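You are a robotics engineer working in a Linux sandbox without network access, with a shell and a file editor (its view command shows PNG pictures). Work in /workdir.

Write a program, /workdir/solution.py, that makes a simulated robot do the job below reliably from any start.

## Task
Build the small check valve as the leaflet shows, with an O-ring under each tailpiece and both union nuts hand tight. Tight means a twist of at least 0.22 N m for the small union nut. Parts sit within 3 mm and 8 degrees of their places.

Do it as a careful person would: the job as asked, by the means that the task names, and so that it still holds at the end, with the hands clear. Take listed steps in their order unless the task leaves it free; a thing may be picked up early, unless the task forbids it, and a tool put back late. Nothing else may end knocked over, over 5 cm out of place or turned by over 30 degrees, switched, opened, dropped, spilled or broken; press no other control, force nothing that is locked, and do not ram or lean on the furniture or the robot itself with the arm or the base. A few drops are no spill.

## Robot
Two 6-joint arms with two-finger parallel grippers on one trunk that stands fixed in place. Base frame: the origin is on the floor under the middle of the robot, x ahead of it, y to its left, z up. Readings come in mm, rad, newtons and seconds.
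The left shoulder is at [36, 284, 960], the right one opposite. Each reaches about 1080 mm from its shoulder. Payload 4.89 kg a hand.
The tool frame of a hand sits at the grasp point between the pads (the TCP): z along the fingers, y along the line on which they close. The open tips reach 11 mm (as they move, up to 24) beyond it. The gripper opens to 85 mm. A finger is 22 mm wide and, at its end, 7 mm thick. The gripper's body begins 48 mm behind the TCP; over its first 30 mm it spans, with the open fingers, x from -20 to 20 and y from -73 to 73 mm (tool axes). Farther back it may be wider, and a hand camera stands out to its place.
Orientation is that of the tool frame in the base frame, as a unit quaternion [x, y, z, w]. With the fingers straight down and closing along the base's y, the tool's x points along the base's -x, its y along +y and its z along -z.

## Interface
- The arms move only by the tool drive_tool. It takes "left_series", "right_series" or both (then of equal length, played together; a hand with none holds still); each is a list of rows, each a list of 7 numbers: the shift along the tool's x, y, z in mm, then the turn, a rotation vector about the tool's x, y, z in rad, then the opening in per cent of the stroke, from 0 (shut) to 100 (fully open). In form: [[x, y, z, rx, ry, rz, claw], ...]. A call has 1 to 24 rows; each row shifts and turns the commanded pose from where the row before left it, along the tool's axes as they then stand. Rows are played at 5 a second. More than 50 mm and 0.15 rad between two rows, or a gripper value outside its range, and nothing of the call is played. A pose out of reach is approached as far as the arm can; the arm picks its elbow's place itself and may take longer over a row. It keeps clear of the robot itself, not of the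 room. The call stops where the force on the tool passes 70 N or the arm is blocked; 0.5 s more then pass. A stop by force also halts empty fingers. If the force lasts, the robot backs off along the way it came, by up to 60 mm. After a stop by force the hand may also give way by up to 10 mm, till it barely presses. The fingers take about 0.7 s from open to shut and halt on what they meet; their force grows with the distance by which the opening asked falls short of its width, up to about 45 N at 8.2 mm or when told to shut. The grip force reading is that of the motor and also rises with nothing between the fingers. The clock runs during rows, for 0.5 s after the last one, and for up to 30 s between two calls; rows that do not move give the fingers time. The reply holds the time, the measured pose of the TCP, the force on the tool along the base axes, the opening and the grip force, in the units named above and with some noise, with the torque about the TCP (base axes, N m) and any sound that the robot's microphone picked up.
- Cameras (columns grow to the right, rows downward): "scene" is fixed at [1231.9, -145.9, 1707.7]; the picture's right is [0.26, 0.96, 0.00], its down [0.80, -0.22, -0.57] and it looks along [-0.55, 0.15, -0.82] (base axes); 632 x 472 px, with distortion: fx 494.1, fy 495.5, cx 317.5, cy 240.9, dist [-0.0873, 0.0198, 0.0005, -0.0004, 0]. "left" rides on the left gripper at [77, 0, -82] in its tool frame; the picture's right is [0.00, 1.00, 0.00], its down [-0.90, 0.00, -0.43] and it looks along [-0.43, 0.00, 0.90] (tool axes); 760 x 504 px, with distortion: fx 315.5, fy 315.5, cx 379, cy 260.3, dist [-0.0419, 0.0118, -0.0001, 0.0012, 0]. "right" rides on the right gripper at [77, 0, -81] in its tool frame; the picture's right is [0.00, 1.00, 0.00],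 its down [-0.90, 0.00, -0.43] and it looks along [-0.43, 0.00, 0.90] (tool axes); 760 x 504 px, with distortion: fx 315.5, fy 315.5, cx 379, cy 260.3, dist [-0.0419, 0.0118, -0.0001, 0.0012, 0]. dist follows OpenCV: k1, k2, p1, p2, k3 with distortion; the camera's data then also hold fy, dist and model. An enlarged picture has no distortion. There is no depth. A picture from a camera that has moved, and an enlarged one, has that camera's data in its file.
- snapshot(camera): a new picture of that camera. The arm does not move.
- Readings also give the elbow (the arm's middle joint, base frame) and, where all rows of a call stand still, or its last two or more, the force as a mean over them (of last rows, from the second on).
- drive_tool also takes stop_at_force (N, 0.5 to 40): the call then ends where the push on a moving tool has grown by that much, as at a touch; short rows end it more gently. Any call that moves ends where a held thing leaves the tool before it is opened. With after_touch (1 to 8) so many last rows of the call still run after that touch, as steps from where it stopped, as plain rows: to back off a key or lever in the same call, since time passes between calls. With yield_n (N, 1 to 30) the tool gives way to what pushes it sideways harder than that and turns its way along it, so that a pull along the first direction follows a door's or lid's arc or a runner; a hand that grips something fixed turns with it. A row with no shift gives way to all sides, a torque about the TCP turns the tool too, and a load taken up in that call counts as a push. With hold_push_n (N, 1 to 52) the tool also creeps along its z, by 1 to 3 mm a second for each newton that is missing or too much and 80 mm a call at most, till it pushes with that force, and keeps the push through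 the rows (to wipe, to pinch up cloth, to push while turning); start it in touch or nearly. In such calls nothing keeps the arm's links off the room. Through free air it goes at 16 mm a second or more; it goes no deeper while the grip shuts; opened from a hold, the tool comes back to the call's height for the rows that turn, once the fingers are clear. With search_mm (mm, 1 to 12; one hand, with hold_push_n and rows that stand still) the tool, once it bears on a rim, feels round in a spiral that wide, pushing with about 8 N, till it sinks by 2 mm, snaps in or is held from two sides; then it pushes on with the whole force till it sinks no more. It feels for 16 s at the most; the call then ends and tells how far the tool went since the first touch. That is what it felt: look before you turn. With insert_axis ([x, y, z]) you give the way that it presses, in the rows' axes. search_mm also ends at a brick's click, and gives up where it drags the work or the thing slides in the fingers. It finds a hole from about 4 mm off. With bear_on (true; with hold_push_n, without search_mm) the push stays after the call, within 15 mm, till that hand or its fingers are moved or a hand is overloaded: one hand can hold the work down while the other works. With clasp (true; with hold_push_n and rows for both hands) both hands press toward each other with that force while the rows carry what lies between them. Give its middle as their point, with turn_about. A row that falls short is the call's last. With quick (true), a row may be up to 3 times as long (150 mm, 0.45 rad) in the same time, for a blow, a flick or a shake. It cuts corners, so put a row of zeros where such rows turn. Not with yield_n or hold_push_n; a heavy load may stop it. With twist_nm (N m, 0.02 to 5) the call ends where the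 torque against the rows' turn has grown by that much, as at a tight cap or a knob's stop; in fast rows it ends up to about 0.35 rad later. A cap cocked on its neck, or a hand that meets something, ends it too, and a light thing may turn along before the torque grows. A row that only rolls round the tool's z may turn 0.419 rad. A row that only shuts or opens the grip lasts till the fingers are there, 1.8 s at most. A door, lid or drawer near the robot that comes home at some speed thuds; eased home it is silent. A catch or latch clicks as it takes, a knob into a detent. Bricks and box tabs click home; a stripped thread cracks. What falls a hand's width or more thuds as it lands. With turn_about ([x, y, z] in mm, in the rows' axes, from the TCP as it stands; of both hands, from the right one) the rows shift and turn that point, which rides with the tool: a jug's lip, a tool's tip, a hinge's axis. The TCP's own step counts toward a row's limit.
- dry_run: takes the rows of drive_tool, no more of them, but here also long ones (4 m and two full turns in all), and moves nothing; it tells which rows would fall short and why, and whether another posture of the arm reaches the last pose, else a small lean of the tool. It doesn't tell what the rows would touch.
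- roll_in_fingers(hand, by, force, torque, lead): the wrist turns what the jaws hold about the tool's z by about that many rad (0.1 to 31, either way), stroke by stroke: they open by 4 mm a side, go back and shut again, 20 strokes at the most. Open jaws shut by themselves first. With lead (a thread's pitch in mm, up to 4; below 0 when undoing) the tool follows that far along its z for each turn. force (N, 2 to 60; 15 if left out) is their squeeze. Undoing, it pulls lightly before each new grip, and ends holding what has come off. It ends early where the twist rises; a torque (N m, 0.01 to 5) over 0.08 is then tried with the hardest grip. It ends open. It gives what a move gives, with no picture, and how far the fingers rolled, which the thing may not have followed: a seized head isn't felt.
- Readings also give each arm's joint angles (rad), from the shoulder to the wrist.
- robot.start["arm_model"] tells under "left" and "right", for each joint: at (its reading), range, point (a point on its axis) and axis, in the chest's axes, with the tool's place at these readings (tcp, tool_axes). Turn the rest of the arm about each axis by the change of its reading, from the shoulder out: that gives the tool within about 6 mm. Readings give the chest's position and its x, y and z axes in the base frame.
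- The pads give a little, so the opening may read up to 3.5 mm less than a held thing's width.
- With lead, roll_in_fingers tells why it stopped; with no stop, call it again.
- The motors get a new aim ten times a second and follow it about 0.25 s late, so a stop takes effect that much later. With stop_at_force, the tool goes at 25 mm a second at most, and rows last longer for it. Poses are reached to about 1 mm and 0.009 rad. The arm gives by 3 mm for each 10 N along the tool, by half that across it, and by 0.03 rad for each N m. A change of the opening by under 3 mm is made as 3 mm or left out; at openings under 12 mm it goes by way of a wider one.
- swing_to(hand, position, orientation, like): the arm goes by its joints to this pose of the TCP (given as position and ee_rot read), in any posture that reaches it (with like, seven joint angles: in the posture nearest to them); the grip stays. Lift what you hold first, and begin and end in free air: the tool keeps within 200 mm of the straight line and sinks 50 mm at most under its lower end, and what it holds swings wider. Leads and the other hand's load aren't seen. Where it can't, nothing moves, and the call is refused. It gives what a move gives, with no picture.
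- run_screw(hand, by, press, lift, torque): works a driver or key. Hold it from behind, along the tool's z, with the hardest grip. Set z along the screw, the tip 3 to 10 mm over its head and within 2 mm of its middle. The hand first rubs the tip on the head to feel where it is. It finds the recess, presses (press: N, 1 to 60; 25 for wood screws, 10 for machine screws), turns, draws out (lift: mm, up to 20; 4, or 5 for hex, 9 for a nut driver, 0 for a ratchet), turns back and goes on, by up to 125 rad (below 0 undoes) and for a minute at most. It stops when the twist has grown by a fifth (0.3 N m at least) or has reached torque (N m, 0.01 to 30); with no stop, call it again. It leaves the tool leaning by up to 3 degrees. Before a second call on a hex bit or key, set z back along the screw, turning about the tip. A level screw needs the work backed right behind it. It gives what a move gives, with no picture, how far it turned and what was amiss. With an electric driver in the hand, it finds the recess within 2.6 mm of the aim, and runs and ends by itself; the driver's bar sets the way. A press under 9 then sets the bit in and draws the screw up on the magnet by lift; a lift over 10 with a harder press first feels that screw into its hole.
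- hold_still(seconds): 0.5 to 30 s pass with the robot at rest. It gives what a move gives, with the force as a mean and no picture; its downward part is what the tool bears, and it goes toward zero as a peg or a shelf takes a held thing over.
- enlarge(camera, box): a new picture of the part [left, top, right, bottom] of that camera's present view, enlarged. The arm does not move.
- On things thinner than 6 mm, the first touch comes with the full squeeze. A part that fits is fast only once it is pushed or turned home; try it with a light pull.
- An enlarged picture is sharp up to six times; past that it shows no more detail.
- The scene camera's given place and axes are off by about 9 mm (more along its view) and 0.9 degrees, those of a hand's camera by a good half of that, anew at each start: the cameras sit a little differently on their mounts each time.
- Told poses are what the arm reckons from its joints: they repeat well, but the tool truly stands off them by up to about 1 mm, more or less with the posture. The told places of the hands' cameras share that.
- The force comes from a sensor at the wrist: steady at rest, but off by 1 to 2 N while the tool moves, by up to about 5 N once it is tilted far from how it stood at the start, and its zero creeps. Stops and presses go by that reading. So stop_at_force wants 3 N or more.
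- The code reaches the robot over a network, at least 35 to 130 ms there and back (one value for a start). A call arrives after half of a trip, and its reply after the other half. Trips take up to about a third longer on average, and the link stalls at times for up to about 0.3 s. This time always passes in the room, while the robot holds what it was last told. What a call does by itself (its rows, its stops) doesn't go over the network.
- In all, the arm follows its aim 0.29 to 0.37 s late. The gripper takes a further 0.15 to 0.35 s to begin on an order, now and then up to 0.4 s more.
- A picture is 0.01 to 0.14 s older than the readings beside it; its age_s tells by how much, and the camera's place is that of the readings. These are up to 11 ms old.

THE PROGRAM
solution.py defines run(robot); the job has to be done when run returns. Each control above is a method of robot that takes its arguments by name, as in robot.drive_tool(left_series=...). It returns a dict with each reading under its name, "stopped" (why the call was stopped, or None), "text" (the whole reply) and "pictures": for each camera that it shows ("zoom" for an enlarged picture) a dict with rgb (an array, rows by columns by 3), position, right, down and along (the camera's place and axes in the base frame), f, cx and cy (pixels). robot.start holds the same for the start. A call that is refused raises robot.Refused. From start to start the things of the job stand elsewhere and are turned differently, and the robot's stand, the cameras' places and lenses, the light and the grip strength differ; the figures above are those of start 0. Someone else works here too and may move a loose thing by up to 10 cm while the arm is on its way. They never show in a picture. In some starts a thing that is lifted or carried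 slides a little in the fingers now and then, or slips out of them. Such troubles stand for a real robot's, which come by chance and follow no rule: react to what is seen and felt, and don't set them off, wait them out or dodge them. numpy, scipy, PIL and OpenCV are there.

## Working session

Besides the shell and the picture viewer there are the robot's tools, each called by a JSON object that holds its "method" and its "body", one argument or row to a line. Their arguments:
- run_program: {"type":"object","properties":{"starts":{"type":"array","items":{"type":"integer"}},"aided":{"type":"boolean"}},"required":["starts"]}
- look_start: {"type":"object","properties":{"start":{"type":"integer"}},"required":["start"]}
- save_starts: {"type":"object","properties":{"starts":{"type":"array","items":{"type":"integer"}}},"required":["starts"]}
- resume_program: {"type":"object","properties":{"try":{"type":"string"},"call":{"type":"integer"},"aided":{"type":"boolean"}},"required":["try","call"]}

Start 0 reads:
t: 0.0
left_position: [522.4, 202.1, 1142.6]
left_ee_rot: [0.0, 1.0, 0.0, -0.001]
left_force: [0.0, 0.1, 0.2]
left_moment: [-0.02, 0.01, -0.01]
left_width: 85.3
left_grasp_force: 0.1
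left_joint angles: [0.175, 0.003, 0.0, 1.567, 1.569, 1.571, 0.175]
left_elbow: [61.2, 413.0, 1385.1]
right_position: [496.2, -261.9, 1098.8]
right_ee_rot: [0.0, 1.0, -0.002, 0.0]
right_force: [0.0, -0.1, 0.0]
right_moment: [0.02, 0.01, 0.0]
right_width: 85.3
right_grasp_force: 0.1
right_joint angles: [0.056, -0.106, 0.0, 1.784, 1.677, 1.574, 0.056]
right_elbow: [13.9, -416.0, 1383.0]
chest position: [0.0, 0.0, 959.9]
chest axes: [[1.0, 0.0, 0.0], [0.0, 1.0, 0.0], [0.0, 0.0, 1.0]]
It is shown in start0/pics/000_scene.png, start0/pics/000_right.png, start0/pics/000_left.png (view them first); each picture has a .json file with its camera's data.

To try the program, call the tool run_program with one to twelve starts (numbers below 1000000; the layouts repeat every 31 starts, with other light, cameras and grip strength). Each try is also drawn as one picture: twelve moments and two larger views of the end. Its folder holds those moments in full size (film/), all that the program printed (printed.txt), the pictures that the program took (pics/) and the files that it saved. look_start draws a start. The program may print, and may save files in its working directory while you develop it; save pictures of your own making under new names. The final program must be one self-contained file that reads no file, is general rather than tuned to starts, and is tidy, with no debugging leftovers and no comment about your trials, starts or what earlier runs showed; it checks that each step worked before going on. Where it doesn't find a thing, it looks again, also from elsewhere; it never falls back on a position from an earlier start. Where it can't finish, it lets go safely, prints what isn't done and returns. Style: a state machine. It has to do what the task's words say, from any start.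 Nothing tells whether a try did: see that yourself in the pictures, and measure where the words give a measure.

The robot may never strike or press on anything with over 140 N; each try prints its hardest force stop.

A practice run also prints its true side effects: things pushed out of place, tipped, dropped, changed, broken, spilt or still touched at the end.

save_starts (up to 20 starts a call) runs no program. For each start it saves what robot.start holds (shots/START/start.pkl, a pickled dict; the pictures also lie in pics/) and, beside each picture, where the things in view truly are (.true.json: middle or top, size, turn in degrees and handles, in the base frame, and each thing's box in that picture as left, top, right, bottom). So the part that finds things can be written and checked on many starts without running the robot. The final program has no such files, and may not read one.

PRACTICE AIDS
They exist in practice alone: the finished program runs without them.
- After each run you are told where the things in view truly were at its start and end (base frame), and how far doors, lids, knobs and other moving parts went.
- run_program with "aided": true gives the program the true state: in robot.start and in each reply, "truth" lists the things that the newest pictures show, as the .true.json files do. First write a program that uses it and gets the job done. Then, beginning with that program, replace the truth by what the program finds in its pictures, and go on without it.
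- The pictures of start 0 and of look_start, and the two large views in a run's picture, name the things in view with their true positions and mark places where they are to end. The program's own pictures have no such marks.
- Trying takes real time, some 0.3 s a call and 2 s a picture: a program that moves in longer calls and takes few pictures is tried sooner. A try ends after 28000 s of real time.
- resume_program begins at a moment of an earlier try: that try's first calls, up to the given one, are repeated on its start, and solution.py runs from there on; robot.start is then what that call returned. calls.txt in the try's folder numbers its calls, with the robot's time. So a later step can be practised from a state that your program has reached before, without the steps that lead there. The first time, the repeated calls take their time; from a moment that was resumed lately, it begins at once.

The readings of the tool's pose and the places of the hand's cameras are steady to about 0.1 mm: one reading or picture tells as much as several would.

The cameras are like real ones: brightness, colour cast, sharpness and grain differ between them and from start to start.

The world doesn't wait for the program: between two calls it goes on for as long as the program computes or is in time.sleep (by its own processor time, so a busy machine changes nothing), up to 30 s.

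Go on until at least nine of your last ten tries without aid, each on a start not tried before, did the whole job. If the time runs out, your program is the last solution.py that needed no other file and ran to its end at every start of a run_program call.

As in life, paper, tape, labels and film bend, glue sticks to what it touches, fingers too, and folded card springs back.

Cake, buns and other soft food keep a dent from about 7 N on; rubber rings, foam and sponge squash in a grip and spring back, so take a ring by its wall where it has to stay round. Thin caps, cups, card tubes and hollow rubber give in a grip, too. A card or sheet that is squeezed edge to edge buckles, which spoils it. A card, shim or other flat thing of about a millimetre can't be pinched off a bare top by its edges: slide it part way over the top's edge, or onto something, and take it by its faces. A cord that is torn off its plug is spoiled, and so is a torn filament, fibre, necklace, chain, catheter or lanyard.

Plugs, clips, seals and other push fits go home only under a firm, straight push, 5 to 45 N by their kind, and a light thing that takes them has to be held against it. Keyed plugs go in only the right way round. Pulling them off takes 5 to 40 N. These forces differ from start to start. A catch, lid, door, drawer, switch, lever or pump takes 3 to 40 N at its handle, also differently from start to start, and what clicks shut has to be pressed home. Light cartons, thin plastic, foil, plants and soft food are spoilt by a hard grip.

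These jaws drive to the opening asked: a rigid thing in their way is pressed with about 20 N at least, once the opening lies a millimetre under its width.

```bash
cd /workdir; ls -laR . | head -50; nproc; free -g; python3 -V
```

```text
.:
total 16
drwxr-xr-x  4 agent agent 4096 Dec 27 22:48 .
drwxr-xr-x 22 root  root  4096 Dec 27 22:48 ..
drwxr-xr-x  2 agent agent 4096 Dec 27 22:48 pics
drwxr-xr-x  3 agent agent 4096 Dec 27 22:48 start0

./pics:
total 8
drwxr-xr-x 2 agent agent 4096 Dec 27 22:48 .
drwxr-xr-x 4 agent agent 4096 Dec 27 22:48 ..

./start0:
total 12
drwxr-xr-x 3 agent agent 4096 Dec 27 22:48 .
drwxr-xr-x 4 agent agent 4096 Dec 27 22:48 ..
drwxr-xr-x 2 agent agent 4096 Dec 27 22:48 pics

./start0/pics:
total 1328
drwxr-xr-x 2 agent agent   4096 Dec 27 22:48 .
drwxr-xr-x 3 agent agent   4096 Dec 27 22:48 ..
-rw-r--r-- 1 agent agent    269 Jan  1  1970 000_left.json
-rw-r--r-- 1 agent agent 474320 Jan  1  1970 000_left.png
-rw-r--r-- 1 agent agent    275 Jan  1  1970 000_right.json
-rw-r--r-- 1 agent agent 446707 Jan  1  1970 000_right.png
-rw-r--r-- 1 agent agent    276 Jan  1  1970 000_scene.json
-rw-r--r-- 1 agent agent 412512 Jan  1  1970 000_scene.png
2
               total        used        free      shared  buff/cache   available
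Mem:               3           0           3           0           0           3
Swap:              0           0           0
Python 3.13.15
```

View /workdir/start0/pics/000_scene.png

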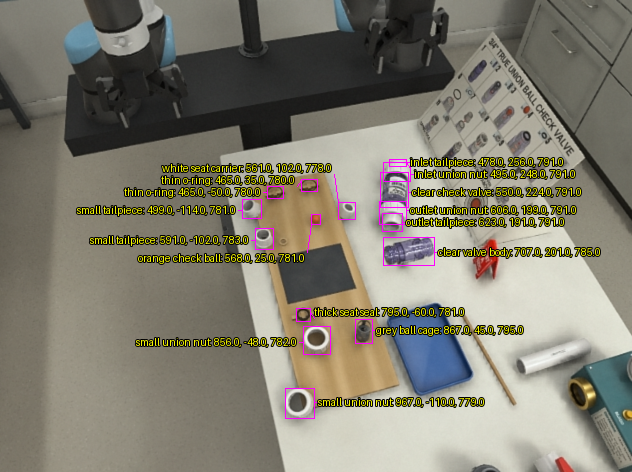

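View /workdir/start0/pics/000_right.png

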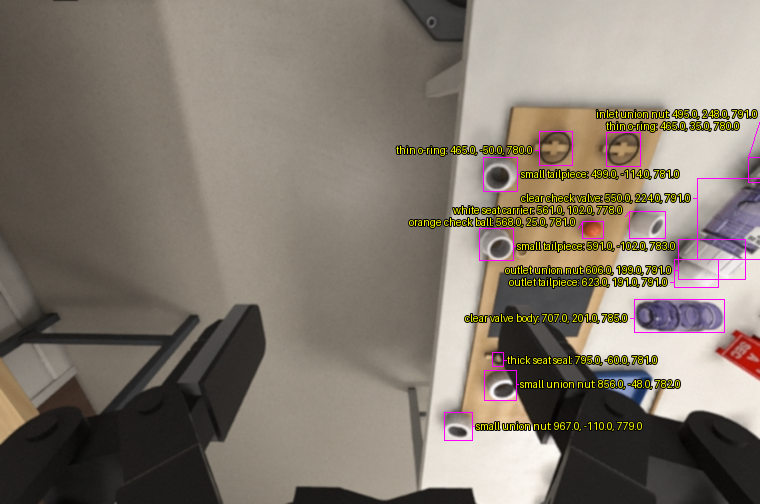

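View /workdir/start0/pics/000_left.png

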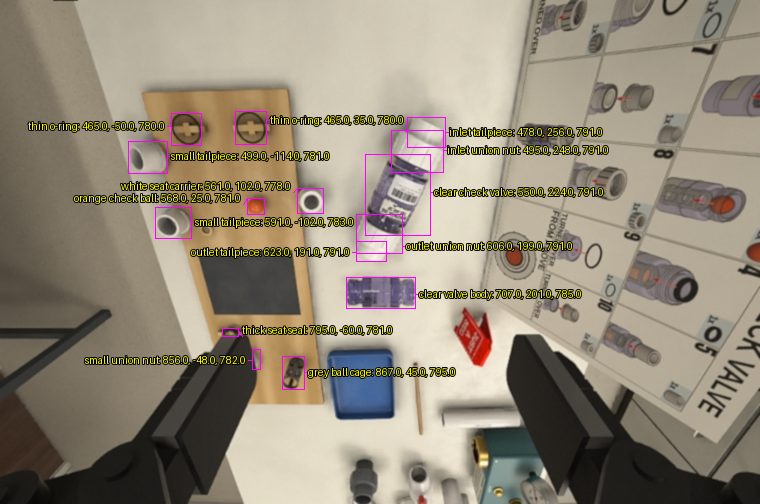

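{"method": "save_starts", "body": {
  "starts": [0,1,2,3,4,5,6,7,8,9,10,11,12,13,14,15]
}}

```text
shots/0: start.pkl, pics/000_scene.true.json, pics/000_right.true.json, pics/000_left.true.json
shots/1: start.pkl, pics/000_scene.true.json, pics/000_right.true.json, pics/000_left.true.json
start 2: the simulator could not run this start; take another
shots/3: start.pkl, pics/000_scene.true.json, pics/000_right.true.json, pics/000_left.true.json
shots/4: start.pkl, pics/000_scene.true.json, pics/000_right.true.json, pics/000_left.true.json
shots/5: start.pkl, pics/000_scene.true.json, pics/000_right.true.json, pics/000_left.true.json
shots/6: start.pkl, pics/000_scene.true.json, pics/000_right.true.json, pics/000_left.true.json
shots/7: start.pkl, pics/000_scene.true.json, pics/000_right.true.json, pics/000_left.true.json
shots/8: start.pkl, pics/000_scene.true.json, pics/000_right.true.json, pics/000_left.true.json
shots/9: start.pkl, pics/000_scene.true.json, pics/000_right.true.json, pics/000_left.true.json
shots/10: start.pkl, pics/000_scene.true.json, pics/000_right.true.json, pics/000_left.true.json
shots/11: start.pkl, pics/000_scene.true.json, pics/000_right.true.json, pics/000_left.true.json
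shots/12: start.pkl, pics/000_scene.true.json, pics/000_right.true.json, pics/000_left.true.json
shots/13: start.pkl, pics/000_scene.true.json, pics/000_right.true.json, pics/000_left.true.json
shots/14: start.pkl, pics/000_scene.true.json, pics/000_right.true.json, pics/000_left.true.json
shots/15: start.pkl, pics/000_scene.true.json, pics/000_right.true.json, pics/000_left.true.json
```

```bash
cd /workdir; cat start0/pics/*.json; python3 -c "import cv2,scipy,numpy,PIL;print(cv2.__version__,scipy.__version__,numpy.__version__,PIL.__version__)"; pip list 2>/dev/null
```

```text
{"position": [445.7, 201.7, 1224.5], "right": [-0.0, 1.0, 0.0011], "down": [0.9039, -0.0005, 0.4276], "along": [0.4276, 0.001, -0.9039], "f": 315.5, "cx": 379.0, "cy": 260.3, "fy": 315.5, "dist": [-0.0419, 0.0118, -0.0001, 0.0012, 0], "model": "radial", "age_s": 0.032}{"position": [417.9, -261.8, 1180.7], "right": [-0.0012, 1.0, -0.0014], "down": [0.9032, 0.0017, 0.4292], "along": [0.4292, -0.0007, -0.9032], "f": 315.5, "cx": 379.0, "cy": 260.3, "fy": 315.5, "dist": [-0.0419, 0.0118, -0.0001, 0.0012, 0], "model": "radial", "age_s": 0.042}{"position": [1231.9, -145.9, 1707.7], "right": [0.2629, 0.9648, 0.0], "down": [0.7958, -0.2169, -0.5654], "along": [-0.5455, 0.1487, -0.8248], "f": 494.1, "cx": 317.5, "cy": 240.9, "fy": 495.5, "dist": [-0.0873, 0.0198, 0.0005, -0.0004, 0], "model": "radial", "age_s": 0.038}4.12.0 1.16.1 2.3.5 12.3.0
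```

```bash
cd /workdir; ls -R shots/0; cat shots/0/pics/000_scene.true.json; python3 -c "
import pickle
d=pickle.load(open('shots/0/start.pkl','rb'))
for k,v in d.items():
    if k!='pictures': print(k,':',v)
print({k:{kk:(vv.shape if kk=='rgb' else vv) for kk,vv in v.items()} for k,v in d['pictures'].items()})
"
```

```text
shots/0:
pics
start.pkl

shots/0/pics:
000_left.json
000_left.png
000_left.true.json
000_right.json
000_right.png
000_right.true.json
000_scene.json
000_scene.png
000_scene.true.json
{"time_s": 0.0, "things": [{"name": "clear valve body", "centre": [707.0, 201.0, 785.0], "size": [49.0, 49.0, 104.0], "yaw": 179.0, "tilt": 90, "foot_top_z": [750.0, 819.0], "box": [383, 237, 434, 265]}, {"name": "grey ball cage", "centre": [867.0, 45.0, 795.0], "size": [28.0, 28.0, 50.0], "yaw": 73.0, "tilt": 0, "foot_top_z": [770.0, 820.0], "box": [355, 319, 372, 343]}, {"name": "orange check ball", "centre": [568.0, 25.0, 781.0], "size": [23.0, 23.0, 23.0], "yaw": -104.0, "tilt": 15, "foot_top_z": [767.0, 796.0], "box": [311, 214, 320, 224]}, {"name": "thick seat seal", "centre": [795.0, -60.0, 781.0], "size": [28.0, 28.0, 5.0], "yaw": 0.0, "tilt": 0, "foot_top_z": [779.0, 784.0], "box": [296, 308, 310, 321]}, {"name": "small tailpiece", "centre": [591.0, -102.0, 783.0], "size": [40.0, 40.0, 27.0], "yaw": -156.0, "tilt": 0, "foot_top_z": [770.0, 797.0], "box": [255, 228, 273, 249]}, {"name": "small tailpiece", "centre": [499.0, -114.0, 781.0], "size": [40.0, 40.0, 27.0], "yaw": 12.0, "tilt": 25, "foot_top_z": [758.0, 804.0], "box": [242, 199, 261, 218]}, {"name": "white seat carrier", "centre": [561.0, 102.0, 778.0], "size": [31.0, 31.0, 27.0], "yaw": 173.0, "tilt": 22, "foot_top_z": [759.0, 796.0], "box": [338, 202, 355, 219]}, {"name": "thin o-ring", "centre": [465.0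, 35.0, 780.0], "size": [39.0, 38.0, 3.0], "yaw": 0.0, "tilt": 0, "foot_top_z": [779.0, 782.0], "box": [301, 179, 317, 191]}, {"name": "small union nut", "centre": [856.0, -48.0, 782.0], "size": [52.0, 52.0, 24.0], "yaw": -6.0, "tilt": 0, "foot_top_z": [770.0, 794.0], "box": [303, 326, 330, 354]}, {"name": "thin o-ring", "centre": [465.0, -50.0, 780.0], "size": [39.0, 38.0, 3.0], "yaw": 0.0, "tilt": 0, "foot_top_z": [779.0, 782.0], "box": [267, 186, 283, 198]}, {"name": "small union nut", "centre": [967.0, -110.0, 779.0], "size": [52.0, 52.0, 24.0], "yaw": 156.0, "tilt": 16, "foot_top_z": [757.0, 800.0], "box": [285, 388, 314, 418]}, {"name": "clear check valve", "centre": [550.0, 224.0, 791.0], "size": [61.0, 61.0, 192.0], "yaw": 66.0, "tilt": 90, "foot_top_z": [760.0, 821.0], "box": [380, 172, 408, 207]}, {"name": "inlet union nut", "centre": [495.0, 248.0, 791.0], "size": [61.0, 61.0, 29.0], "yaw": -114.0, "tilt": 90, "foot_top_z": [760.0, 821.0], "box": [383, 162, 410, 181]}, {"name": "inlet tailpiece", "centre": [478.0, 256.0, 791.0], "size": [49.0, 49.0, 32.0], "yaw": 66.0, "tilt": 90, "foot_top_z": [766.0, 815.0], "box": [389, 159, 406, 166]}, {"name": "outlet union nut", "centre": [606.0, 199.0, 791.0], "size": [61.0, 61.0, 29.0], "yaw": 66.0, "tilt": 90, "foot_top_z": [760.0, 821.0], "box": [379, 201, 406, 224]}, {"name": "outlet tailpiece", "centre": [623.0, 191.0, 791.0], "size": [49.0, 49.0, 32.0], "yaw": -114.0, "tilt": 90, "foot_top_z": [766.0, 815.0], "box": [382, 213, 402, 231]}]}stopped : None
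text : t: 0.0
left_position: [522.4, 202.1, 1142.6]
left_ee_rot: [0.0, 1.0, 0.0, -0.001]
left_force: [0.0, 0.1, 0.2]
left_moment: [-0.02, 0.01, -0.01]
left_width: 85.3
left_grasp_force: 0.1
left_joint angles: [0.175, 0.003, 0.0, 1.567, 1.569, 1.571, 0.175]
left_elbow: [61.2, 413.0, 1385.1]
right_position: [496.2, -261.9, 1098.8]
right_ee_rot: [0.0, 1.0, -0.002, 0.0]
right_force: [0.0, -0.1, 0.0]
right_moment: [0.02, 0.01, 0.0]
right_width: 85.3
right_grasp_force: 0.1
right_joint angles: [0.056, -0.106, 0.0, 1.784, 1.677, 1.574, 0.056]
right_elbow: [13.9, -416.0, 1383.0]
chest position: [0.0, 0.0, 959.9]
chest axes: [[1.0, 0.0, 0.0], [0.0, 1.0, 0.0], [0.0, 0.0, 1.0]]
t : 0.0
left_position : [522.4, 202.1, 1142.6]
left_ee_rot : [0.0, 1.0, 0.0, -0.001]
left_force : [0.0, 0.1, 0.2]
left_moment : [-0.02, 0.01, -0.01]
left_width : 85.3
left_grasp_force : 0.1
left_joint angles : [0.175, 0.003, 0.0, 1.567, 1.569, 1.571, 0.175]
left_elbow : [61.2, 413.0, 1385.1]
right_position : [496.2, -261.9, 1098.8]
right_ee_rot : [0.0, 1.0, -0.002, 0.0]
right_force : [0.0, -0.1, 0.0]
right_moment : [0.02, 0.01, 0.0]
right_width : 85.3
right_grasp_force : 0.1
right_joint angles : [0.056, -0.106, 0.0, 1.784, 1.677, 1.574, 0.056]
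right_elbow : [13.9, -416.0, 1383.0]
chest position : [0.0, 0.0, 959.9]
chest axes : [[1.0, 0.0, 0.0], [0.0, 1.0, 0.0], [0.0, 0.0, 1.0]]
arm_model : {'left': {'at': [0.17523, 0.00436, 0.00017, 1.56678, 1.56905, 1.57027, 0.17471], 'range': [[-2.96706, 2.96706], [-1.65806, 1.95477], [0.0, 0.0], [0.03491, 2.86234], [-1.15192, 4.76475], [-2.96706, 2.96706], [-3.05433, 3.05433]], 'point': [[60.0, 420.0, 0.0], [35.9, 284.1, 0.0], [35.9, 284.1, 0.0], [60.6, 412.8, 425.0], [446.6, 344.4, 424.9], [424.4, 219.4, 424.9], [522.7, 201.9, 324.6]], 'axis': [[0.0, 0.0, -1.0], [0.1744, 0.9847, 0.0], [0.0, 0.0, 0.0], [0.1744, 0.9847, 0.0], [-0.1744, -0.9847, 0.0], [0.9847, -0.1744, -0.0022], [0.0022, 0.0002, 1.0]], 'slides': [False, False, False, False, False, False, False], 'tcp': [522.4, 201.9, 182.6], 'tool_axes': [[-1.0, 0.0005, 0.0022], [0.0005, 1.0, -0.0002], [-0.0022, -0.0002, -1.0]]}, 'right': {'at': [0.05672, -0.10664, 0.0, 1.78408, 1.67691, 1.57341, 0.05603], 'range': [[-2.96706, 2.96706], [-1.65806, 1.95477], [0.0, 0.0], [0.03491, 2.86234], [-1.15192, 4.76475], [-2.96706, 2.96706], [-3.05433, 3.05433]], 'point': [[60.0, -420.0, 0.0], [52.2, -282.2, 0.0], [52.2, -282.2, 0.0], [14.4, -415.6, 422.6], [403.6, -393.5, 380.9], [396.4, -266.7, 380.9], [496.2, -261.3, 280.8]], 'axis': [[0.0, 0.0, 1.0], [-0.0567, 0.9984, 0.0], [0.0, 0.0, 0.0], [-0.0567, 0.9984, 0.0], [0.0567, -0.9984, 0.0], [-0.9984, -0.0567, 0.0006], [-0.0004, -0.0027, -1.0]], 'slides': [False, False, False, False, False, False, False], 'tcp': [496.1, -261.7, 138.8], 'tool_axes': [[-1.0, -0.0007, 0.0004], [-0.0007, 1.0, -0.0027], [-0.0004, -0.0027, -1.0]]}}
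{'scene': {'position': array([1231.9, -145.9, 1707.7]), 'right': array([0.2629, 0.9648, 0.    ]), 'down': array([ 0.7958, -0.2169, -0.5654]), 'along': array([-0.5455,  0.1487, -0.8248]), 'f': 494.1, 'cx': 317.5, 'cy': 240.9, 'fy': 495.5, 'dist': array([-0.0873,  0.0198,  0.0005, -0.0004,  0.    ]), 'model': 'radial', 'age_s': 0.038, 'rgb': (472, 632, 3)}, 'right': {'position': array([ 417.9, -261.8, 1180.7]), 'right': array([-0.0012,  1.    , -0.0014]), 'down': array([0.9032, 0.0017, 0.4292]), 'along': array([ 4.292e-01, -7.000e-04, -9.032e-01]), 'f': 315.5, 'cx': 379.0, 'cy': 260.3, 'fy': 315.5, 'dist': array([-0.0419,  0.0118, -0.0001,  0.0012,  0.    ]), 'model': 'radial', 'age_s': 0.042, 'rgb': (504, 760, 3)}, 'left': {'position': array([ 445.7,  201.7, 1224.5]), 'right': array([-0.    ,  1.    ,  0.0011]), 'down': array([ 9.039e-01, -5.000e-04,  4.276e-01]), 'along': array([ 0.4276,  0.001 , -0.9039]), 'f': 315.5, 'cx': 379.0, 'cy': 260.3, 'fy': 315.5, 'dist': array([-0.0419,  0.0118, -0.0001,  0.0012,  0.    ]), 'model': 'radial', 'age_s': 0.032, 'rgb': (504, 760, 3)}}
```

```bash
cd /workdir; python3 -c "
from PIL import Image, ImageDraw
import os
ss=[s for s in range(16) if os.path.exists(f'shots/{s}/pics/000_scene.png')]
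for part,(a,b) in enumerate([(0,6),(6,12),(12,18)]):
    sub=ss[a:b]
    im=Image.new('RGB',(632*3,472*2))
    for i,s in enumerate(sub):
        p=Image.open(f'shots/{s}/pics/000_scene.png').convert('RGB'); ImageDraw.Draw(p).text((5,5),str(s),fill=(255,255,0))
        im.paste(p,((i%3)*632,(i//3)*472))
    im.save(f'/tmp/m{part}.png')
"
```

```text
(no output)
```

View /tmp/m0.png

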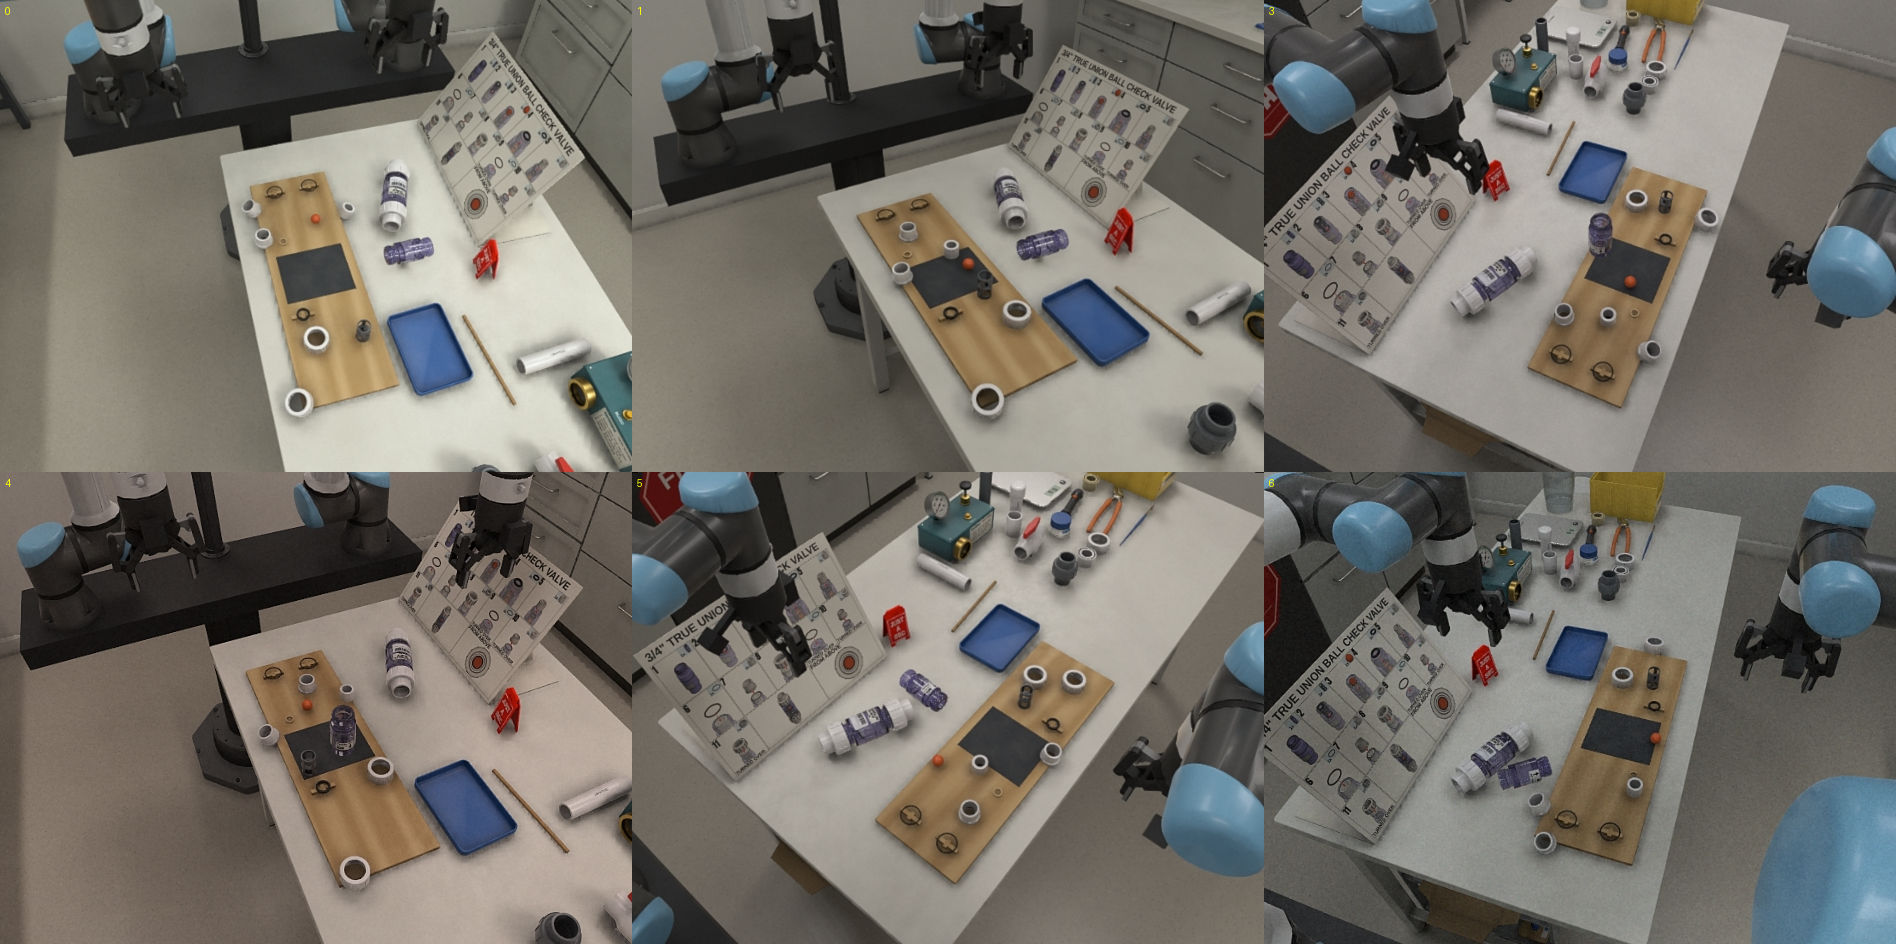

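View /tmp/m1.png

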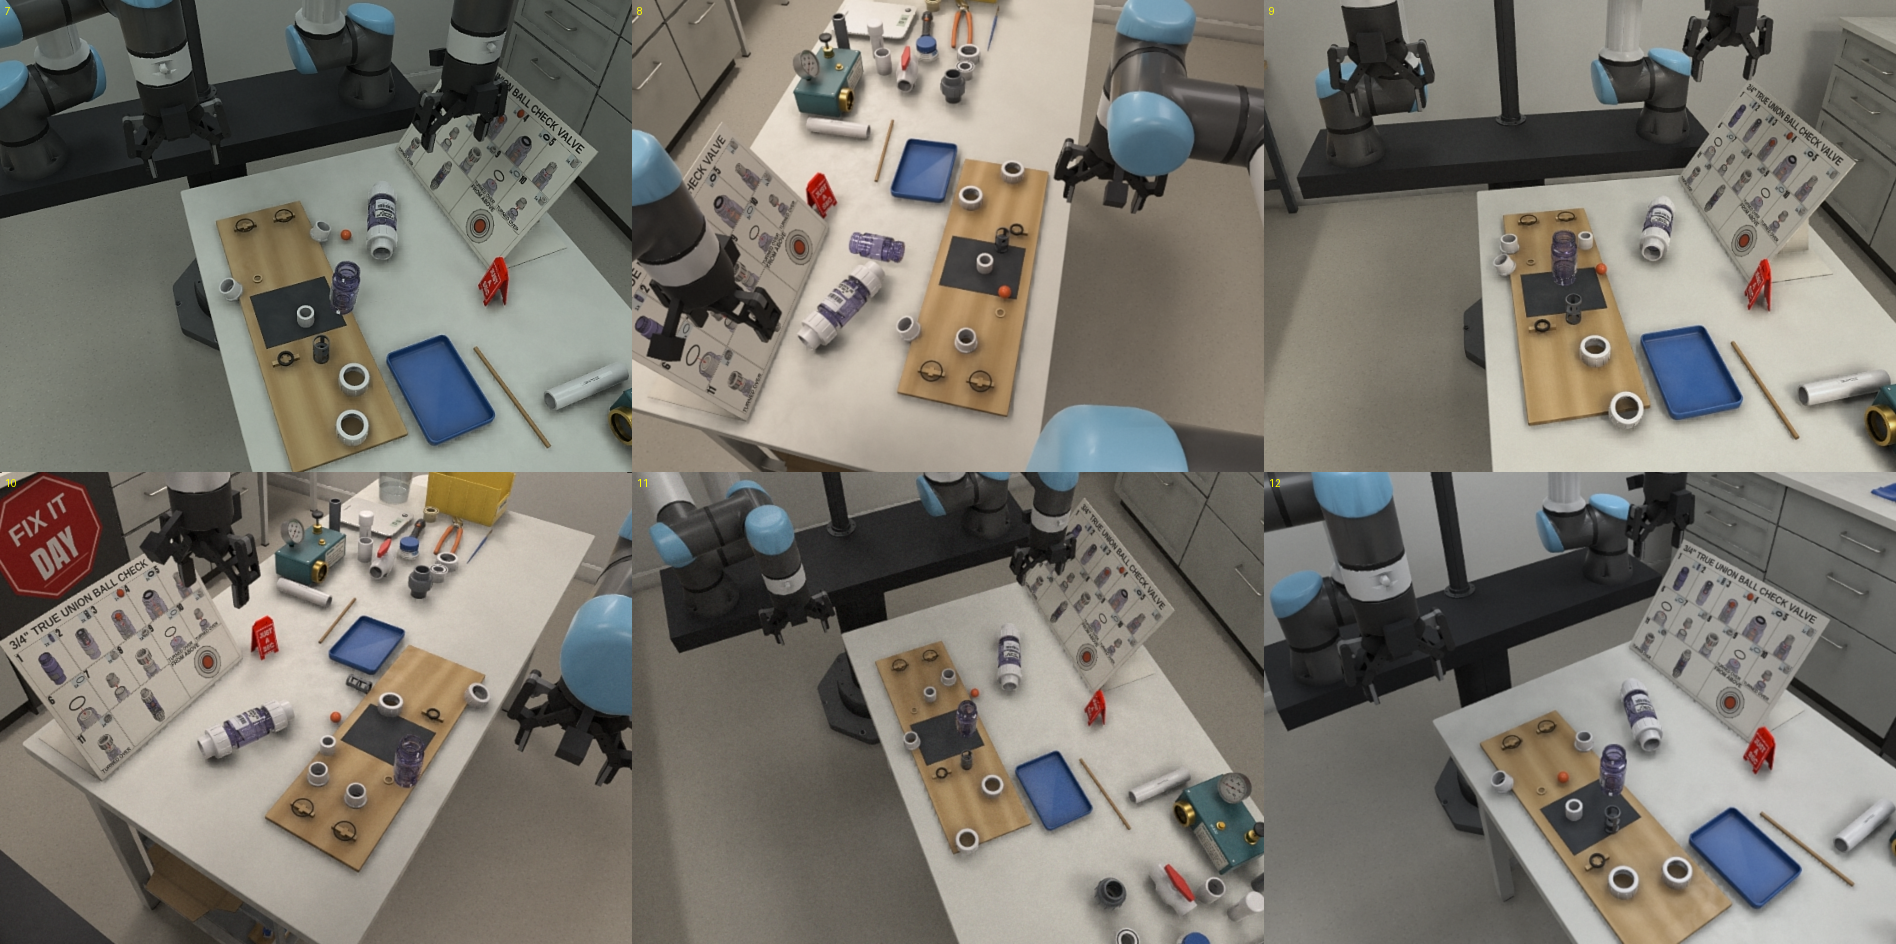

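```bash
cd /workdir; cat > solution.py <<'EOF'
import numpy as np
from PIL import Image
def run(robot):
    r=robot.enlarge(camera="scene",box=[0,40,250,310])
    print({k:v for k,v in r['pictures']['zoom'].items() if k!='rgb'}, r['pictures']['zoom']['rgb'].shape)
    print(r['text'])
    for b in ([0,130,130,260],[80,70,210,200],[40,200,170,330],[130,120,260,250],[260,160,500,400]):
        r=robot.enlarge(camera="scene",box=b)
        print({k:v for k,v in r['pictures']['zoom'].items() if k!='rgb'}, r['pictures']['zoom']['rgb'].shape, r['t'])
    r=robot.snapshot(camera="left")
    print(r['text'])
EOF
python3 - <<'EOF'
import json,glob,os
for s in range(16):
    if not os.path.exists(f'shots/{s}/start.pkl'): continue
    T={}
    for c in ('scene','left','right'):
        for t in json.load(open(f'shots/{s}/pics/000_{c}.true.json'))['things']:
            T[(t['name'],tuple(t['centre']))]=t
    print('---',s)
    for k,t in sorted(T.items()):
        if 'let ' in t['name']: continue
        print('  ',t['name'],t['centre'],'yaw',t['yaw'],'tilt',t['tilt'],t['foot_top_z'])
EOF
```

```text
--- 0
   clear check valve [550.0, 224.0, 791.0] yaw 66.0 tilt 90 [760.0, 821.0]
   clear valve body [707.0, 201.0, 785.0] yaw 179.0 tilt 90 [750.0, 819.0]
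   grey ball cage [867.0, 45.0, 795.0] yaw 73.0 tilt 0 [770.0, 820.0]
   orange check ball [568.0, 25.0, 781.0] yaw -104.0 tilt 15 [767.0, 796.0]
   small tailpiece [499.0, -114.0, 781.0] yaw 12.0 tilt 25 [758.0, 804.0]
   small tailpiece [591.0, -102.0, 783.0] yaw -156.0 tilt 0 [770.0, 797.0]
   small union nut [856.0, -48.0, 782.0] yaw -6.0 tilt 0 [770.0, 794.0]
   small union nut [967.0, -110.0, 779.0] yaw 156.0 tilt 16 [757.0, 800.0]
   thick seat seal [795.0, -60.0, 781.0] yaw 0.0 tilt 0 [779.0, 784.0]
   thin o-ring [465.0, -50.0, 780.0] yaw 0.0 tilt 0 [779.0, 782.0]
   thin o-ring [465.0, 35.0, 780.0] yaw 0.0 tilt 0 [779.0, 782.0]
   white seat carrier [561.0, 102.0, 778.0] yaw 173.0 tilt 22 [759.0, 796.0]
--- 1
   clear check valve [600.0, 174.0, 791.0] yaw 66.0 tilt 90 [760.0, 821.0]
   clear valve body [770.0, 147.0, 784.0] yaw 174.0 tilt 90 [750.0, 819.0]
   grey ball cage [825.0, -27.0, 795.0] yaw 35.0 tilt 0 [770.0, 820.0]
   orange check ball [749.0, -19.0, 783.0] yaw 69.0 tilt 0 [771.0, 794.0]
   small tailpiece [599.0, -82.0, 783.0] yaw -73.0 tilt 0 [770.0, 797.0]
   small tailpiece [711.0, -147.0, 784.0] yaw 51.0 tilt 4 [769.0, 800.0]
   small union nut [905.0, -8.0, 782.0] yaw 109.0 tilt 0 [770.0, 794.0]
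   small union nut [1031.0, -145.0, 779.0] yaw 141.0 tilt 16 [759.0, 798.0]
   thick seat seal [845.0, -110.0, 781.0] yaw 0.0 tilt 0 [779.0, 784.0]
   thin o-ring [515.0, -100.0, 780.0] yaw 0.0 tilt 0 [779.0, 782.0]
   thin o-ring [515.0, -15.0, 780.0] yaw 0.0 tilt 0 [779.0, 782.0]
   white seat carrier [696.0, -29.0, 785.0] yaw 76.0 tilt 0 [771.0, 798.0]
--- 3
   clear check valve [600.0, 124.0, 791.0] yaw 66.0 tilt 90 [760.0, 821.0]
   clear valve body [767.0, -38.0, 823.0] yaw -87.0 tilt 0 [771.0, 875.0]
   grey ball cage [933.0, -129.0, 795.0] yaw -157.0 tilt 0 [770.0, 820.0]
   orange check ball [713.0, -128.0, 783.0] yaw 158.0 tilt 0 [771.0, 794.0]
   small tailpiece [588.0, -216.0, 780.0] yaw -166.0 tilt 22 [758.0, 802.0]
   small tailpiece [592.0, -35.0, 783.0] yaw 7.0 tilt 0 [770.0, 797.0]
   small union nut [920.0, -65.0, 782.0] yaw 0.0 tilt 0 [770.0, 794.0]
   small union nut [937.0, -227.0, 777.0] yaw -57.0 tilt 13 [758.0, 797.0]
   thick seat seal [845.0, -160.0, 781.0] yaw 0.0 tilt 0 [779.0, 784.0]
   thin o-ring [515.0, -150.0, 780.0] yaw 0.0 tilt 0 [779.0, 782.0]
   thin o-ring [515.0, -65.0, 780.0] yaw 0.0 tilt 0 [779.0, 782.0]
   white seat carrier [620.0, -117.0, 783.0] yaw -164.0 tilt 0 [770.0, 797.0]
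--- 4
   clear valve body [718.0, 63.0, 823.0] yaw 77.0 tilt 0 [771.0, 875.0]Traceback (most recent call last):
  File "<stdin>", line 11, in <module>
KeyError: 'yaw'
```

{"method": "run_program", "body": {
  "starts": [10]
}}

```text
start 10: the program crashed; ended at 0 s after 2 calls; force stops 0; side effects: none; picture: runs/002_start10/film.png
truly, at the start (base frame, mm): clear valve body middle [673.0, -85.0, 823.0], turned 127.0 degrees; grey ball cage middle [845.0, 112.0, 774.0], turned 179.0 degrees; orange check ball middle [736.0, 104.0, 771.0], turned -46.0 degrees; thick seat seal middle [845.0, -60.0, 781.0], turned 0.0 degrees; small tailpiece middle [589.0, 51.0, 783.0], turned 126.0 degrees; small tailpiece middle [586.0, -30.0, 783.0], turned -166.0 degrees; white seat carrier middle [655.0, 72.0, 783.0], turned -23.0 degrees; thin o-ring middle [515.0, 35.0, 780.0], turned 0.0 degrees; small union nut middle [818.0, 24.0, 783.0], turned 77.0 degrees; thin o-ring middle [515.0, -50.0, 780.0], turned 0.0 degrees; small union nut middle [947.0, -116.0, 779.0], turned -55.0 degrees; inlet union nut middle [545.0, 248.0, 791.0], turned -114.0 degrees; inlet tailpiece middle [528.0, 256.0, 791.0], turned 66.0 degrees; clear check valve middle [600.0, 224.0, 791.0], turned 66.0 degrees; outlet union nut middle [656.0, 199.0, 791.0], turned 66.0 degrees; outlet tailpiece middle [673.0, 191.0, 791.0], turned -114.0 degrees
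truly, at the end (base frame, mm): clear valve body middle [673.0, -85.0, 823.0], turned 127.0 degrees; grey ball cage middle [845.0, 112.0, 774.0], turned 179.0 degrees; orange check ball middle [736.0, 104.0, 771.0], turned -46.0 degrees; thick seat seal middle [845.0, -60.0, 781.0], turned 0.0 degrees; small tailpiece middle [589.0, 51.0, 783.0], turned 126.0 degrees; small tailpiece middle [586.0, -30.0, 783.0], turned -166.0 degrees; white seat carrier middle [655.0, 72.0, 783.0], turned -23.0 degrees; thin o-ring middle [515.0, 35.0, 780.0], turned 0.0 degrees; small union nut middle [818.0, 24.0, 783.0], turned 77.0 degrees; thin o-ring middle [515.0, -50.0, 780.0], turned 0.0 degrees; small union nut middle [947.0, -116.0, 779.0], turned -55.0 degrees; inlet union nut middle [545.0, 248.0, 791.0], turned -114.0 degrees; inlet tailpiece middle [528.0, 256.0, 791.0], turned 66.0 degrees; clear check valve middle [600.0, 224.0, 791.0], turned 66.0 degrees; outlet union nut middle [656.0, 199.0, 791.0], turned 66.0 degrees; outlet tailpiece middle [673.0, 191.0, 791.0], turned -114.0 degrees
{'position': array([  80.5, -278.7, 1576.8]), 'right': array([ 0.5439, -0.8392,  0.    ]), 'down': array([-0.6082, -0.3941, -0.6891]), 'along': array([ 0.5782,  0.3747, -0.7247]), 'f': 936.8, 'cx': 568.0, 'cy': 352.5, 'age_s': 0.061} (472, 632, 3)
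1.69 times; it has an f, cx and cy of its own
Traceback (most recent call last):
  File "solution.py", line 9, in run
    print({k:v for k,v in r['pictures']['zoom'].items() if k!='rgb'}, r['pictures']['zoom']['rgb'].shape, r['t'])
                                                                                                          ~^^^^^
KeyError: 't'
```

```bash
cd /workdir; sed -i "s/, r\['t'\])/)/" solution.py; python3 - <<'EOF'
import json,glob,os
for s in range(4,16):
    if not os.path.exists(f'shots/{s}/start.pkl'): continue
    T={}
    for c in ('scene','left','right'):
        for t in json.load(open(f'shots/{s}/pics/000_{c}.true.json'))['things']:
            if 'centre' in t: T[(t['name'],tuple(t['centre']))]=t
            else: print('??',t)
    print('---',s)
    for k,t in sorted(T.items()):
        if 'let ' in t['name']: continue
        print('  ',t['name'],[int(x) for x in t['centre']],'t',t.get('tilt'), end=';')
    print()
EOF
```

```text
--- 4
   clear valve body [718, 63, 823] t 0;   desk sign back leaf [785, 415, 807] t None;   grey ball cage [746, -19, 796] t 0;   orange check ball [589, 36, 781] t 0;   red desk sign [779, 396, 807] t 0;   small tailpiece [530, 58, 783] t 0;   small tailpiece [634, -66, 780] t 22;   small union nut [803, 104, 782] t 0;   small union nut [973, -25, 782] t 0;   thick seat seal [795, -10, 781] t 0;   thin o-ring [465, 0, 780] t 0;   thin o-ring [465, 85, 780] t 0;   valve leaflet [514, 500, 893] t 0;   white seat carrier [591, 127, 783] t 0;
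--- 5
   clear check valve [600, 324, 791] t 90;   clear valve body [742, 297, 785] t 90;   grey ball cage [856, 117, 795] t 0;   orange check ball [633, 168, 781] t 0;   small tailpiece [587, 55, 783] t 0;   small tailpiece [783, 4, 784] t 4;   small union nut [920, 135, 782] t 0;   small union nut [963, 63, 782] t 0;   thick seat seal [845, 40, 781] t 0;   thin o-ring [515, 50, 780] t 0;   thin o-ring [515, 135, 780] t 0;   valve leaflet [570, 536, 893] t 0;   white seat carrier [675, 98, 784] t 2;
--- 6
   clear check valve [551, 224, 791] t 90;   clear valve body [536, 149, 785] t 90;   grey ball cage [867, -40, 795] t 0;   orange check ball [704, -83, 783] t 0;   small tailpiece [408, 58, 780] t 21;   small tailpiece [481, 98, 780] t 21;   small union nut [860, 32, 782] t 0;   small union nut [1002, -14, 777] t 13;   thick seat seal [795, -60, 781] t 0;   thin o-ring [465, -50, 780] t 0;   thin o-ring [465, 35, 780] t 0;   white seat carrier [570, -70, 783] t 0;
--- 7
   clear check valve [500, 274, 791] t 90;   clear valve body [668, 125, 823] t 4;   desk sign back leaf [735, 415, 807] t None;   grey ball cage [756, 50, 795] t 0;   orange check ball [503, 193, 771] t 115;   red desk sign [729, 396, 807] t 0;   small tailpiece [483, 145, 780] t 24;   small tailpiece [568, -66, 780] t 22;   small union nut [820, 85, 782] t 0;   small union nut [896, 52, 782] t 0;   thick seat seal [745, -10, 781] t 0;   thin o-ring [415, 0, 780] t 0;   thin o-ring [415, 85, 780] t 0;   white seat carrier [677, 48, 785] t 0;
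--- 8
   clear check valve [550, 124, 791] t 90;   clear valve body [690, 101, 784] t 90;   grey ball cage [750, -137, 796] t 0;   orange check ball [644, -161, 783] t 0;   plywood valve board [700, -110, 769] t 0;   small tailpiece [533, -111, 783] t 0;   small tailpiece [535, -4, 780] t 22;   small union nut [856, -53, 782] t 0;   small union nut [949, -127, 782] t 0;   thick seat seal [795, -160, 781] t 0;   thin o-ring [465, -150, 780] t 0;   thin o-ring [465, -65, 780] t 0;   valve leaflet [524, 316, 893] t 0;   white seat carrier [697, -113, 785] t 0;
--- 9
   clear check valve [500, 274, 791] t 90;   clear valve body [617, 49, 823] t 0;   grey ball cage [728, 48, 795] t 0;   orange check ball [611, 124, 781] t 0;   red desk sign [729, 396, 807] t 0;   small tailpiece [501, -49, 783] t 0;   small tailpiece [564, -65, 780] t 24;   small union nut [818, 69, 782] t 0;   small union nut [939, 92, 780] t 18;   thick seat seal [745, -10, 781] t 0;   thin o-ring [415, 0, 780] t 0;   thin o-ring [415, 85, 780] t 0;   valve leaflet [475, 501, 893] t 0;   white seat carrier [516, 110, 783] t 0;
--- 10
   clear check valve [600, 224, 791] t 90;   clear valve body [673, -85, 823] t 2;   grey ball cage [845, 112, 774] t 90;   orange check ball [736, 104, 771] t 0;   small tailpiece [586, -30, 783] t 0;   small tailpiece [589, 51, 783] t 0;   small union nut [818, 24, 783] t 3;   small union nut [947, -116, 779] t 17;   thick seat seal [845, -60, 781] t 0;   thin o-ring [515, -50, 780] t 0;   thin o-ring [515, 35, 780] t 0;   white seat carrier [655, 72, 783] t 0;
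--- 11
   clear check valve [550, 274, 791] t 90;   clear valve body [705, 89, 823] t 0;   grey ball cage [792, 54, 795] t 0;   orange check ball [612, 151, 771] t 0;   small tailpiece [549, 104, 783] t 0;   small tailpiece [689, -47, 784] t 4;   small union nut [870, 85, 782] t 0;   small union nut [969, -18, 782] t 0;   thick seat seal [795, -10, 781] t 0;   thin o-ring [465, 0, 780] t 0;   thin o-ring [465, 85, 780] t 0;   white seat carrier [582, 41, 783] t 0;
--- 12
   clear check valve [600, 124, 791] t 90;   clear valve body [724, -42, 823] t 0;   grey ball cage [799, -97, 796] t 0;   orange check ball [656, -111, 781] t 0;   small tailpiece [598, -217, 780] t 21;   small tailpiece [598, -23, 783] t 0;   small union nut [903, -148, 782] t 0;   small union nut [939, -62, 782] t 0;   thick seat seal [845, -160, 781] t 0;   thin o-ring [515, -150, 780] t 0;   thin o-ring [515, -65, 780] t 0;   valve leaflet [572, 373, 893] t 0;   white seat carrier [736, -137, 785] t 0;
--- 13
   clear check valve [500, 274, 791] t 90;   clear valve body [641, 77, 823] t 0;   grey ball cage [760, 62, 795] t 0;   orange check ball [558, 54, 781] t 0;   small tailpiece [479, 100, 783] t 0;   small tailpiece [660, -61, 782] t 31;   small union nut [742, 123, 782] t 0;   small union nut [924, -50, 779] t 16;   thick seat seal [745, -10, 781] t 0;   thin o-ring [415, 0, 780] t 0;   thin o-ring [415, 85, 780] t 0;   white seat carrier [640, 156, 773] t 0;
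--- 14
   clear check valve [550, 174, 791] t 90;   clear valve body [734, -34, 823] t 0;   grey ball cage [805, 22, 795] t 0;   orange check ball [661, -58, 783] t 0;   small tailpiece [527, -90, 783] t 0;   small tailpiece [849, -149, 783] t 0;   small union nut [870, -15, 782] t 0;   small union nut [962, -39, 782] t 0;   thick seat seal [795, -110, 781] t 0;   thin o-ring [465, -100, 780] t 0;   thin o-ring [465, -15, 780] t 0;   valve leaflet [517, 396, 893] t 0;   white seat carrier [727, 30, 783] t 2;
--- 15
   clear check valve [550, 274, 791] t 90;   clear valve body [714, 22, 823] t 0;   grey ball cage [858, 80, 795] t 0;   orange check ball [584, -34, 781] t 0;   small tailpiece [646, -52, 784] t 4;   small tailpiece [765, -68, 780] t 21;   small union nut [749, 150, 778] t 15;   small union nut [994, -24, 779] t 16;   thick seat seal [795, -10, 781] t 0;   thin o-ring [465, 0, 780] t 0;   thin o-ring [465, 85, 780] t 0;   white seat carrier [593, 19, 783] t 0;
```

{"method": "run_program", "body": {
  "starts": [10]
}}

```text
start 10: the program ran to its end; ended at 1 s after 7 calls; force stops 0; side effects: none; picture: runs/003_start10/film.png
truly, at the start (base frame, mm): clear valve body middle [673.0, -85.0, 823.0], turned 127.0 degrees; grey ball cage middle [845.0, 112.0, 774.0], turned 179.0 degrees; orange check ball middle [736.0, 104.0, 771.0], turned -46.0 degrees; thick seat seal middle [845.0, -60.0, 781.0], turned 0.0 degrees; small tailpiece middle [589.0, 51.0, 783.0], turned 126.0 degrees; small tailpiece middle [586.0, -30.0, 783.0], turned -166.0 degrees; white seat carrier middle [655.0, 72.0, 783.0], turned -23.0 degrees; thin o-ring middle [515.0, 35.0, 780.0], turned 0.0 degrees; small union nut middle [818.0,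 24.0, 783.0], turned 77.0 degrees; thin o-ring middle [515.0, -50.0, 780.0], turned 0.0 degrees; small union nut middle [947.0, -116.0, 779.0], turned -55.0 degrees; inlet union nut middle [545.0, 248.0, 791.0], turned -114.0 degrees; inlet tailpiece middle [528.0, 256.0, 791.0], turned 66.0 degrees; clear check valve middle [600.0, 224.0, 791.0], turned 66.0 degrees; outlet union nut middle [656.0, 199.0, 791.0], turned 66.0 degrees; outlet tailpiece middle [673.0, 191.0, 791.0], turned -114.0 degrees
truly, at the end (base frame, mm): clear valve body middle [673.0, -85.0, 823.0], turned 127.0 degrees; grey ball cage middle [845.0, 112.0, 774.0], turned 179.0 degrees; orange check ball middle [736.0, 104.0, 771.0], turned -46.0 degrees; thick seat seal middle [845.0, -60.0, 781.0], turned 0.0 degrees; small tailpiece middle [589.0, 51.0, 783.0], turned 126.0 degrees; small tailpiece middle [586.0, -30.0, 783.0], turned -166.0 degrees; white seat carrier middle [655.0, 72.0, 783.0], turned -23.0 degrees; thin o-ring middle [515.0, 35.0, 780.0], turned 0.0 degrees; small union nut middle [818.0, 24.0, 783.0], turned 77.0 degrees; thin o-ring middle [515.0, -50.0, 780.0], turned 0.0 degrees; small union nut middle [947.0, -116.0, 779.0], turned -55.0 degrees; inlet union nut middle [545.0, 248.0, 791.0], turned -114.0 degrees; inlet tailpiece middle [528.0, 256.0, 791.0], turned 66.0 degrees; clear check valve middle [600.0, 224.0, 791.0], turned 66.0 degrees; outlet union nut middle [656.0, 199.0, 791.0], turned 66.0 degrees; outlet tailpiece middle [673.0, 191.0, 791.0], turned -114.0 degrees
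{'position': array([  80.5, -278.7, 1576.8]), 'right': array([ 0.5439, -0.8392,  0.    ]), 'down': array([-0.6082, -0.3941, -0.6891]), 'along': array([ 0.5782,  0.3747, -0.7247]), 'f': 936.8, 'cx': 568.0, 'cy': 352.5, 'age_s': 0.051} (472, 632, 3)
1.69 times; it has an f, cx and cy of its own
{'position': array([  80.5, -278.7, 1576.8]), 'right': array([ 0.5439, -0.8392,  0.    ]), 'down': array([-0.6082, -0.3941, -0.6891]), 'along': array([ 0.5782,  0.3747, -0.7247]), 'f': 1956.2, 'cx': 1186.2, 'cy': 403.4, 'age_s': 0.055} (472, 632, 3)
{'position': array([  80.5, -278.7, 1576.8]), 'right': array([ 0.5439, -0.8392,  0.    ]), 'down': array([-0.6082, -0.3941, -0.6891]), 'along': array([ 0.5782,  0.3747, -0.7247]), 'f': 1957.4, 'cx': 936.2, 'cy': 617.1, 'age_s': 0.069} (472, 632, 3)
{'position': array([  80.5, -278.7, 1576.8]), 'right': array([ 0.5439, -0.8392,  0.    ]), 'down': array([-0.6082, -0.3941, -0.6891]), 'along': array([ 0.5782,  0.3747, -0.7247]), 'f': 1973.7, 'cx': 1086.0, 'cy': 148.6, 'age_s': 0.062} (472, 632, 3)
{'position': array([  80.5, -278.7, 1576.8]), 'right': array([ 0.5439, -0.8392,  0.    ]), 'down': array([-0.6082, -0.3941, -0.6891]), 'along': array([ 0.5782,  0.3747, -0.7247]), 'f': 1990.3, 'cx': 760.7, 'cy': 439.4, 'age_s': 0.066} (472, 632, 3)
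{'position': array([  80.5, -278.7, 1576.8]), 'right': array([ 0.5439, -0.8392,  0.    ]), 'down': array([-0.6082, -0.3941, -0.6891]), 'along': array([ 0.5782,  0.3747, -0.7247]), 'f': 1077.1, 'cx': 191.8, 'cy': 158.8, 'age_s': 0.07} (472, 632, 3)
taken
```

```bash
cd /workdir; ls runs/003_start10 runs/003_start10/pics; cat runs/003_start10/calls.txt; python3 -c "
from PIL import Image
import glob
f=sorted(glob.glob('runs/003_start10/pics/*zoom*.png'))
im=Image.new('RGB',(632*3,472*2))
for i,p in enumerate(f[:6]): im.paste(Image.open(p),((i%3)*632,(i//3)*472))
im.save('/tmp/a.png')"
```

```text
runs/003_start10:
calls.txt
film
film.png
pics
printed.txt
solution.py

runs/003_start10/pics:
000_left.json
000_left.png
000_right.json
000_right.png
000_scene.json
000_scene.png
001_zoom.json
001_zoom.png
002_zoom.json
002_zoom.png
003_zoom.json
003_zoom.png
004_zoom.json
004_zoom.png
005_zoom.json
005_zoom.png
006_zoom.json
006_zoom.png
007_left.json
007_left.png
1 0.1 s enlarge
2 0.1 s enlarge
3 0.2 s enlarge
4 0.3 s enlarge
5 0.3 s enlarge
6 0.4 s enlarge
7 0.5 s snapshot
```

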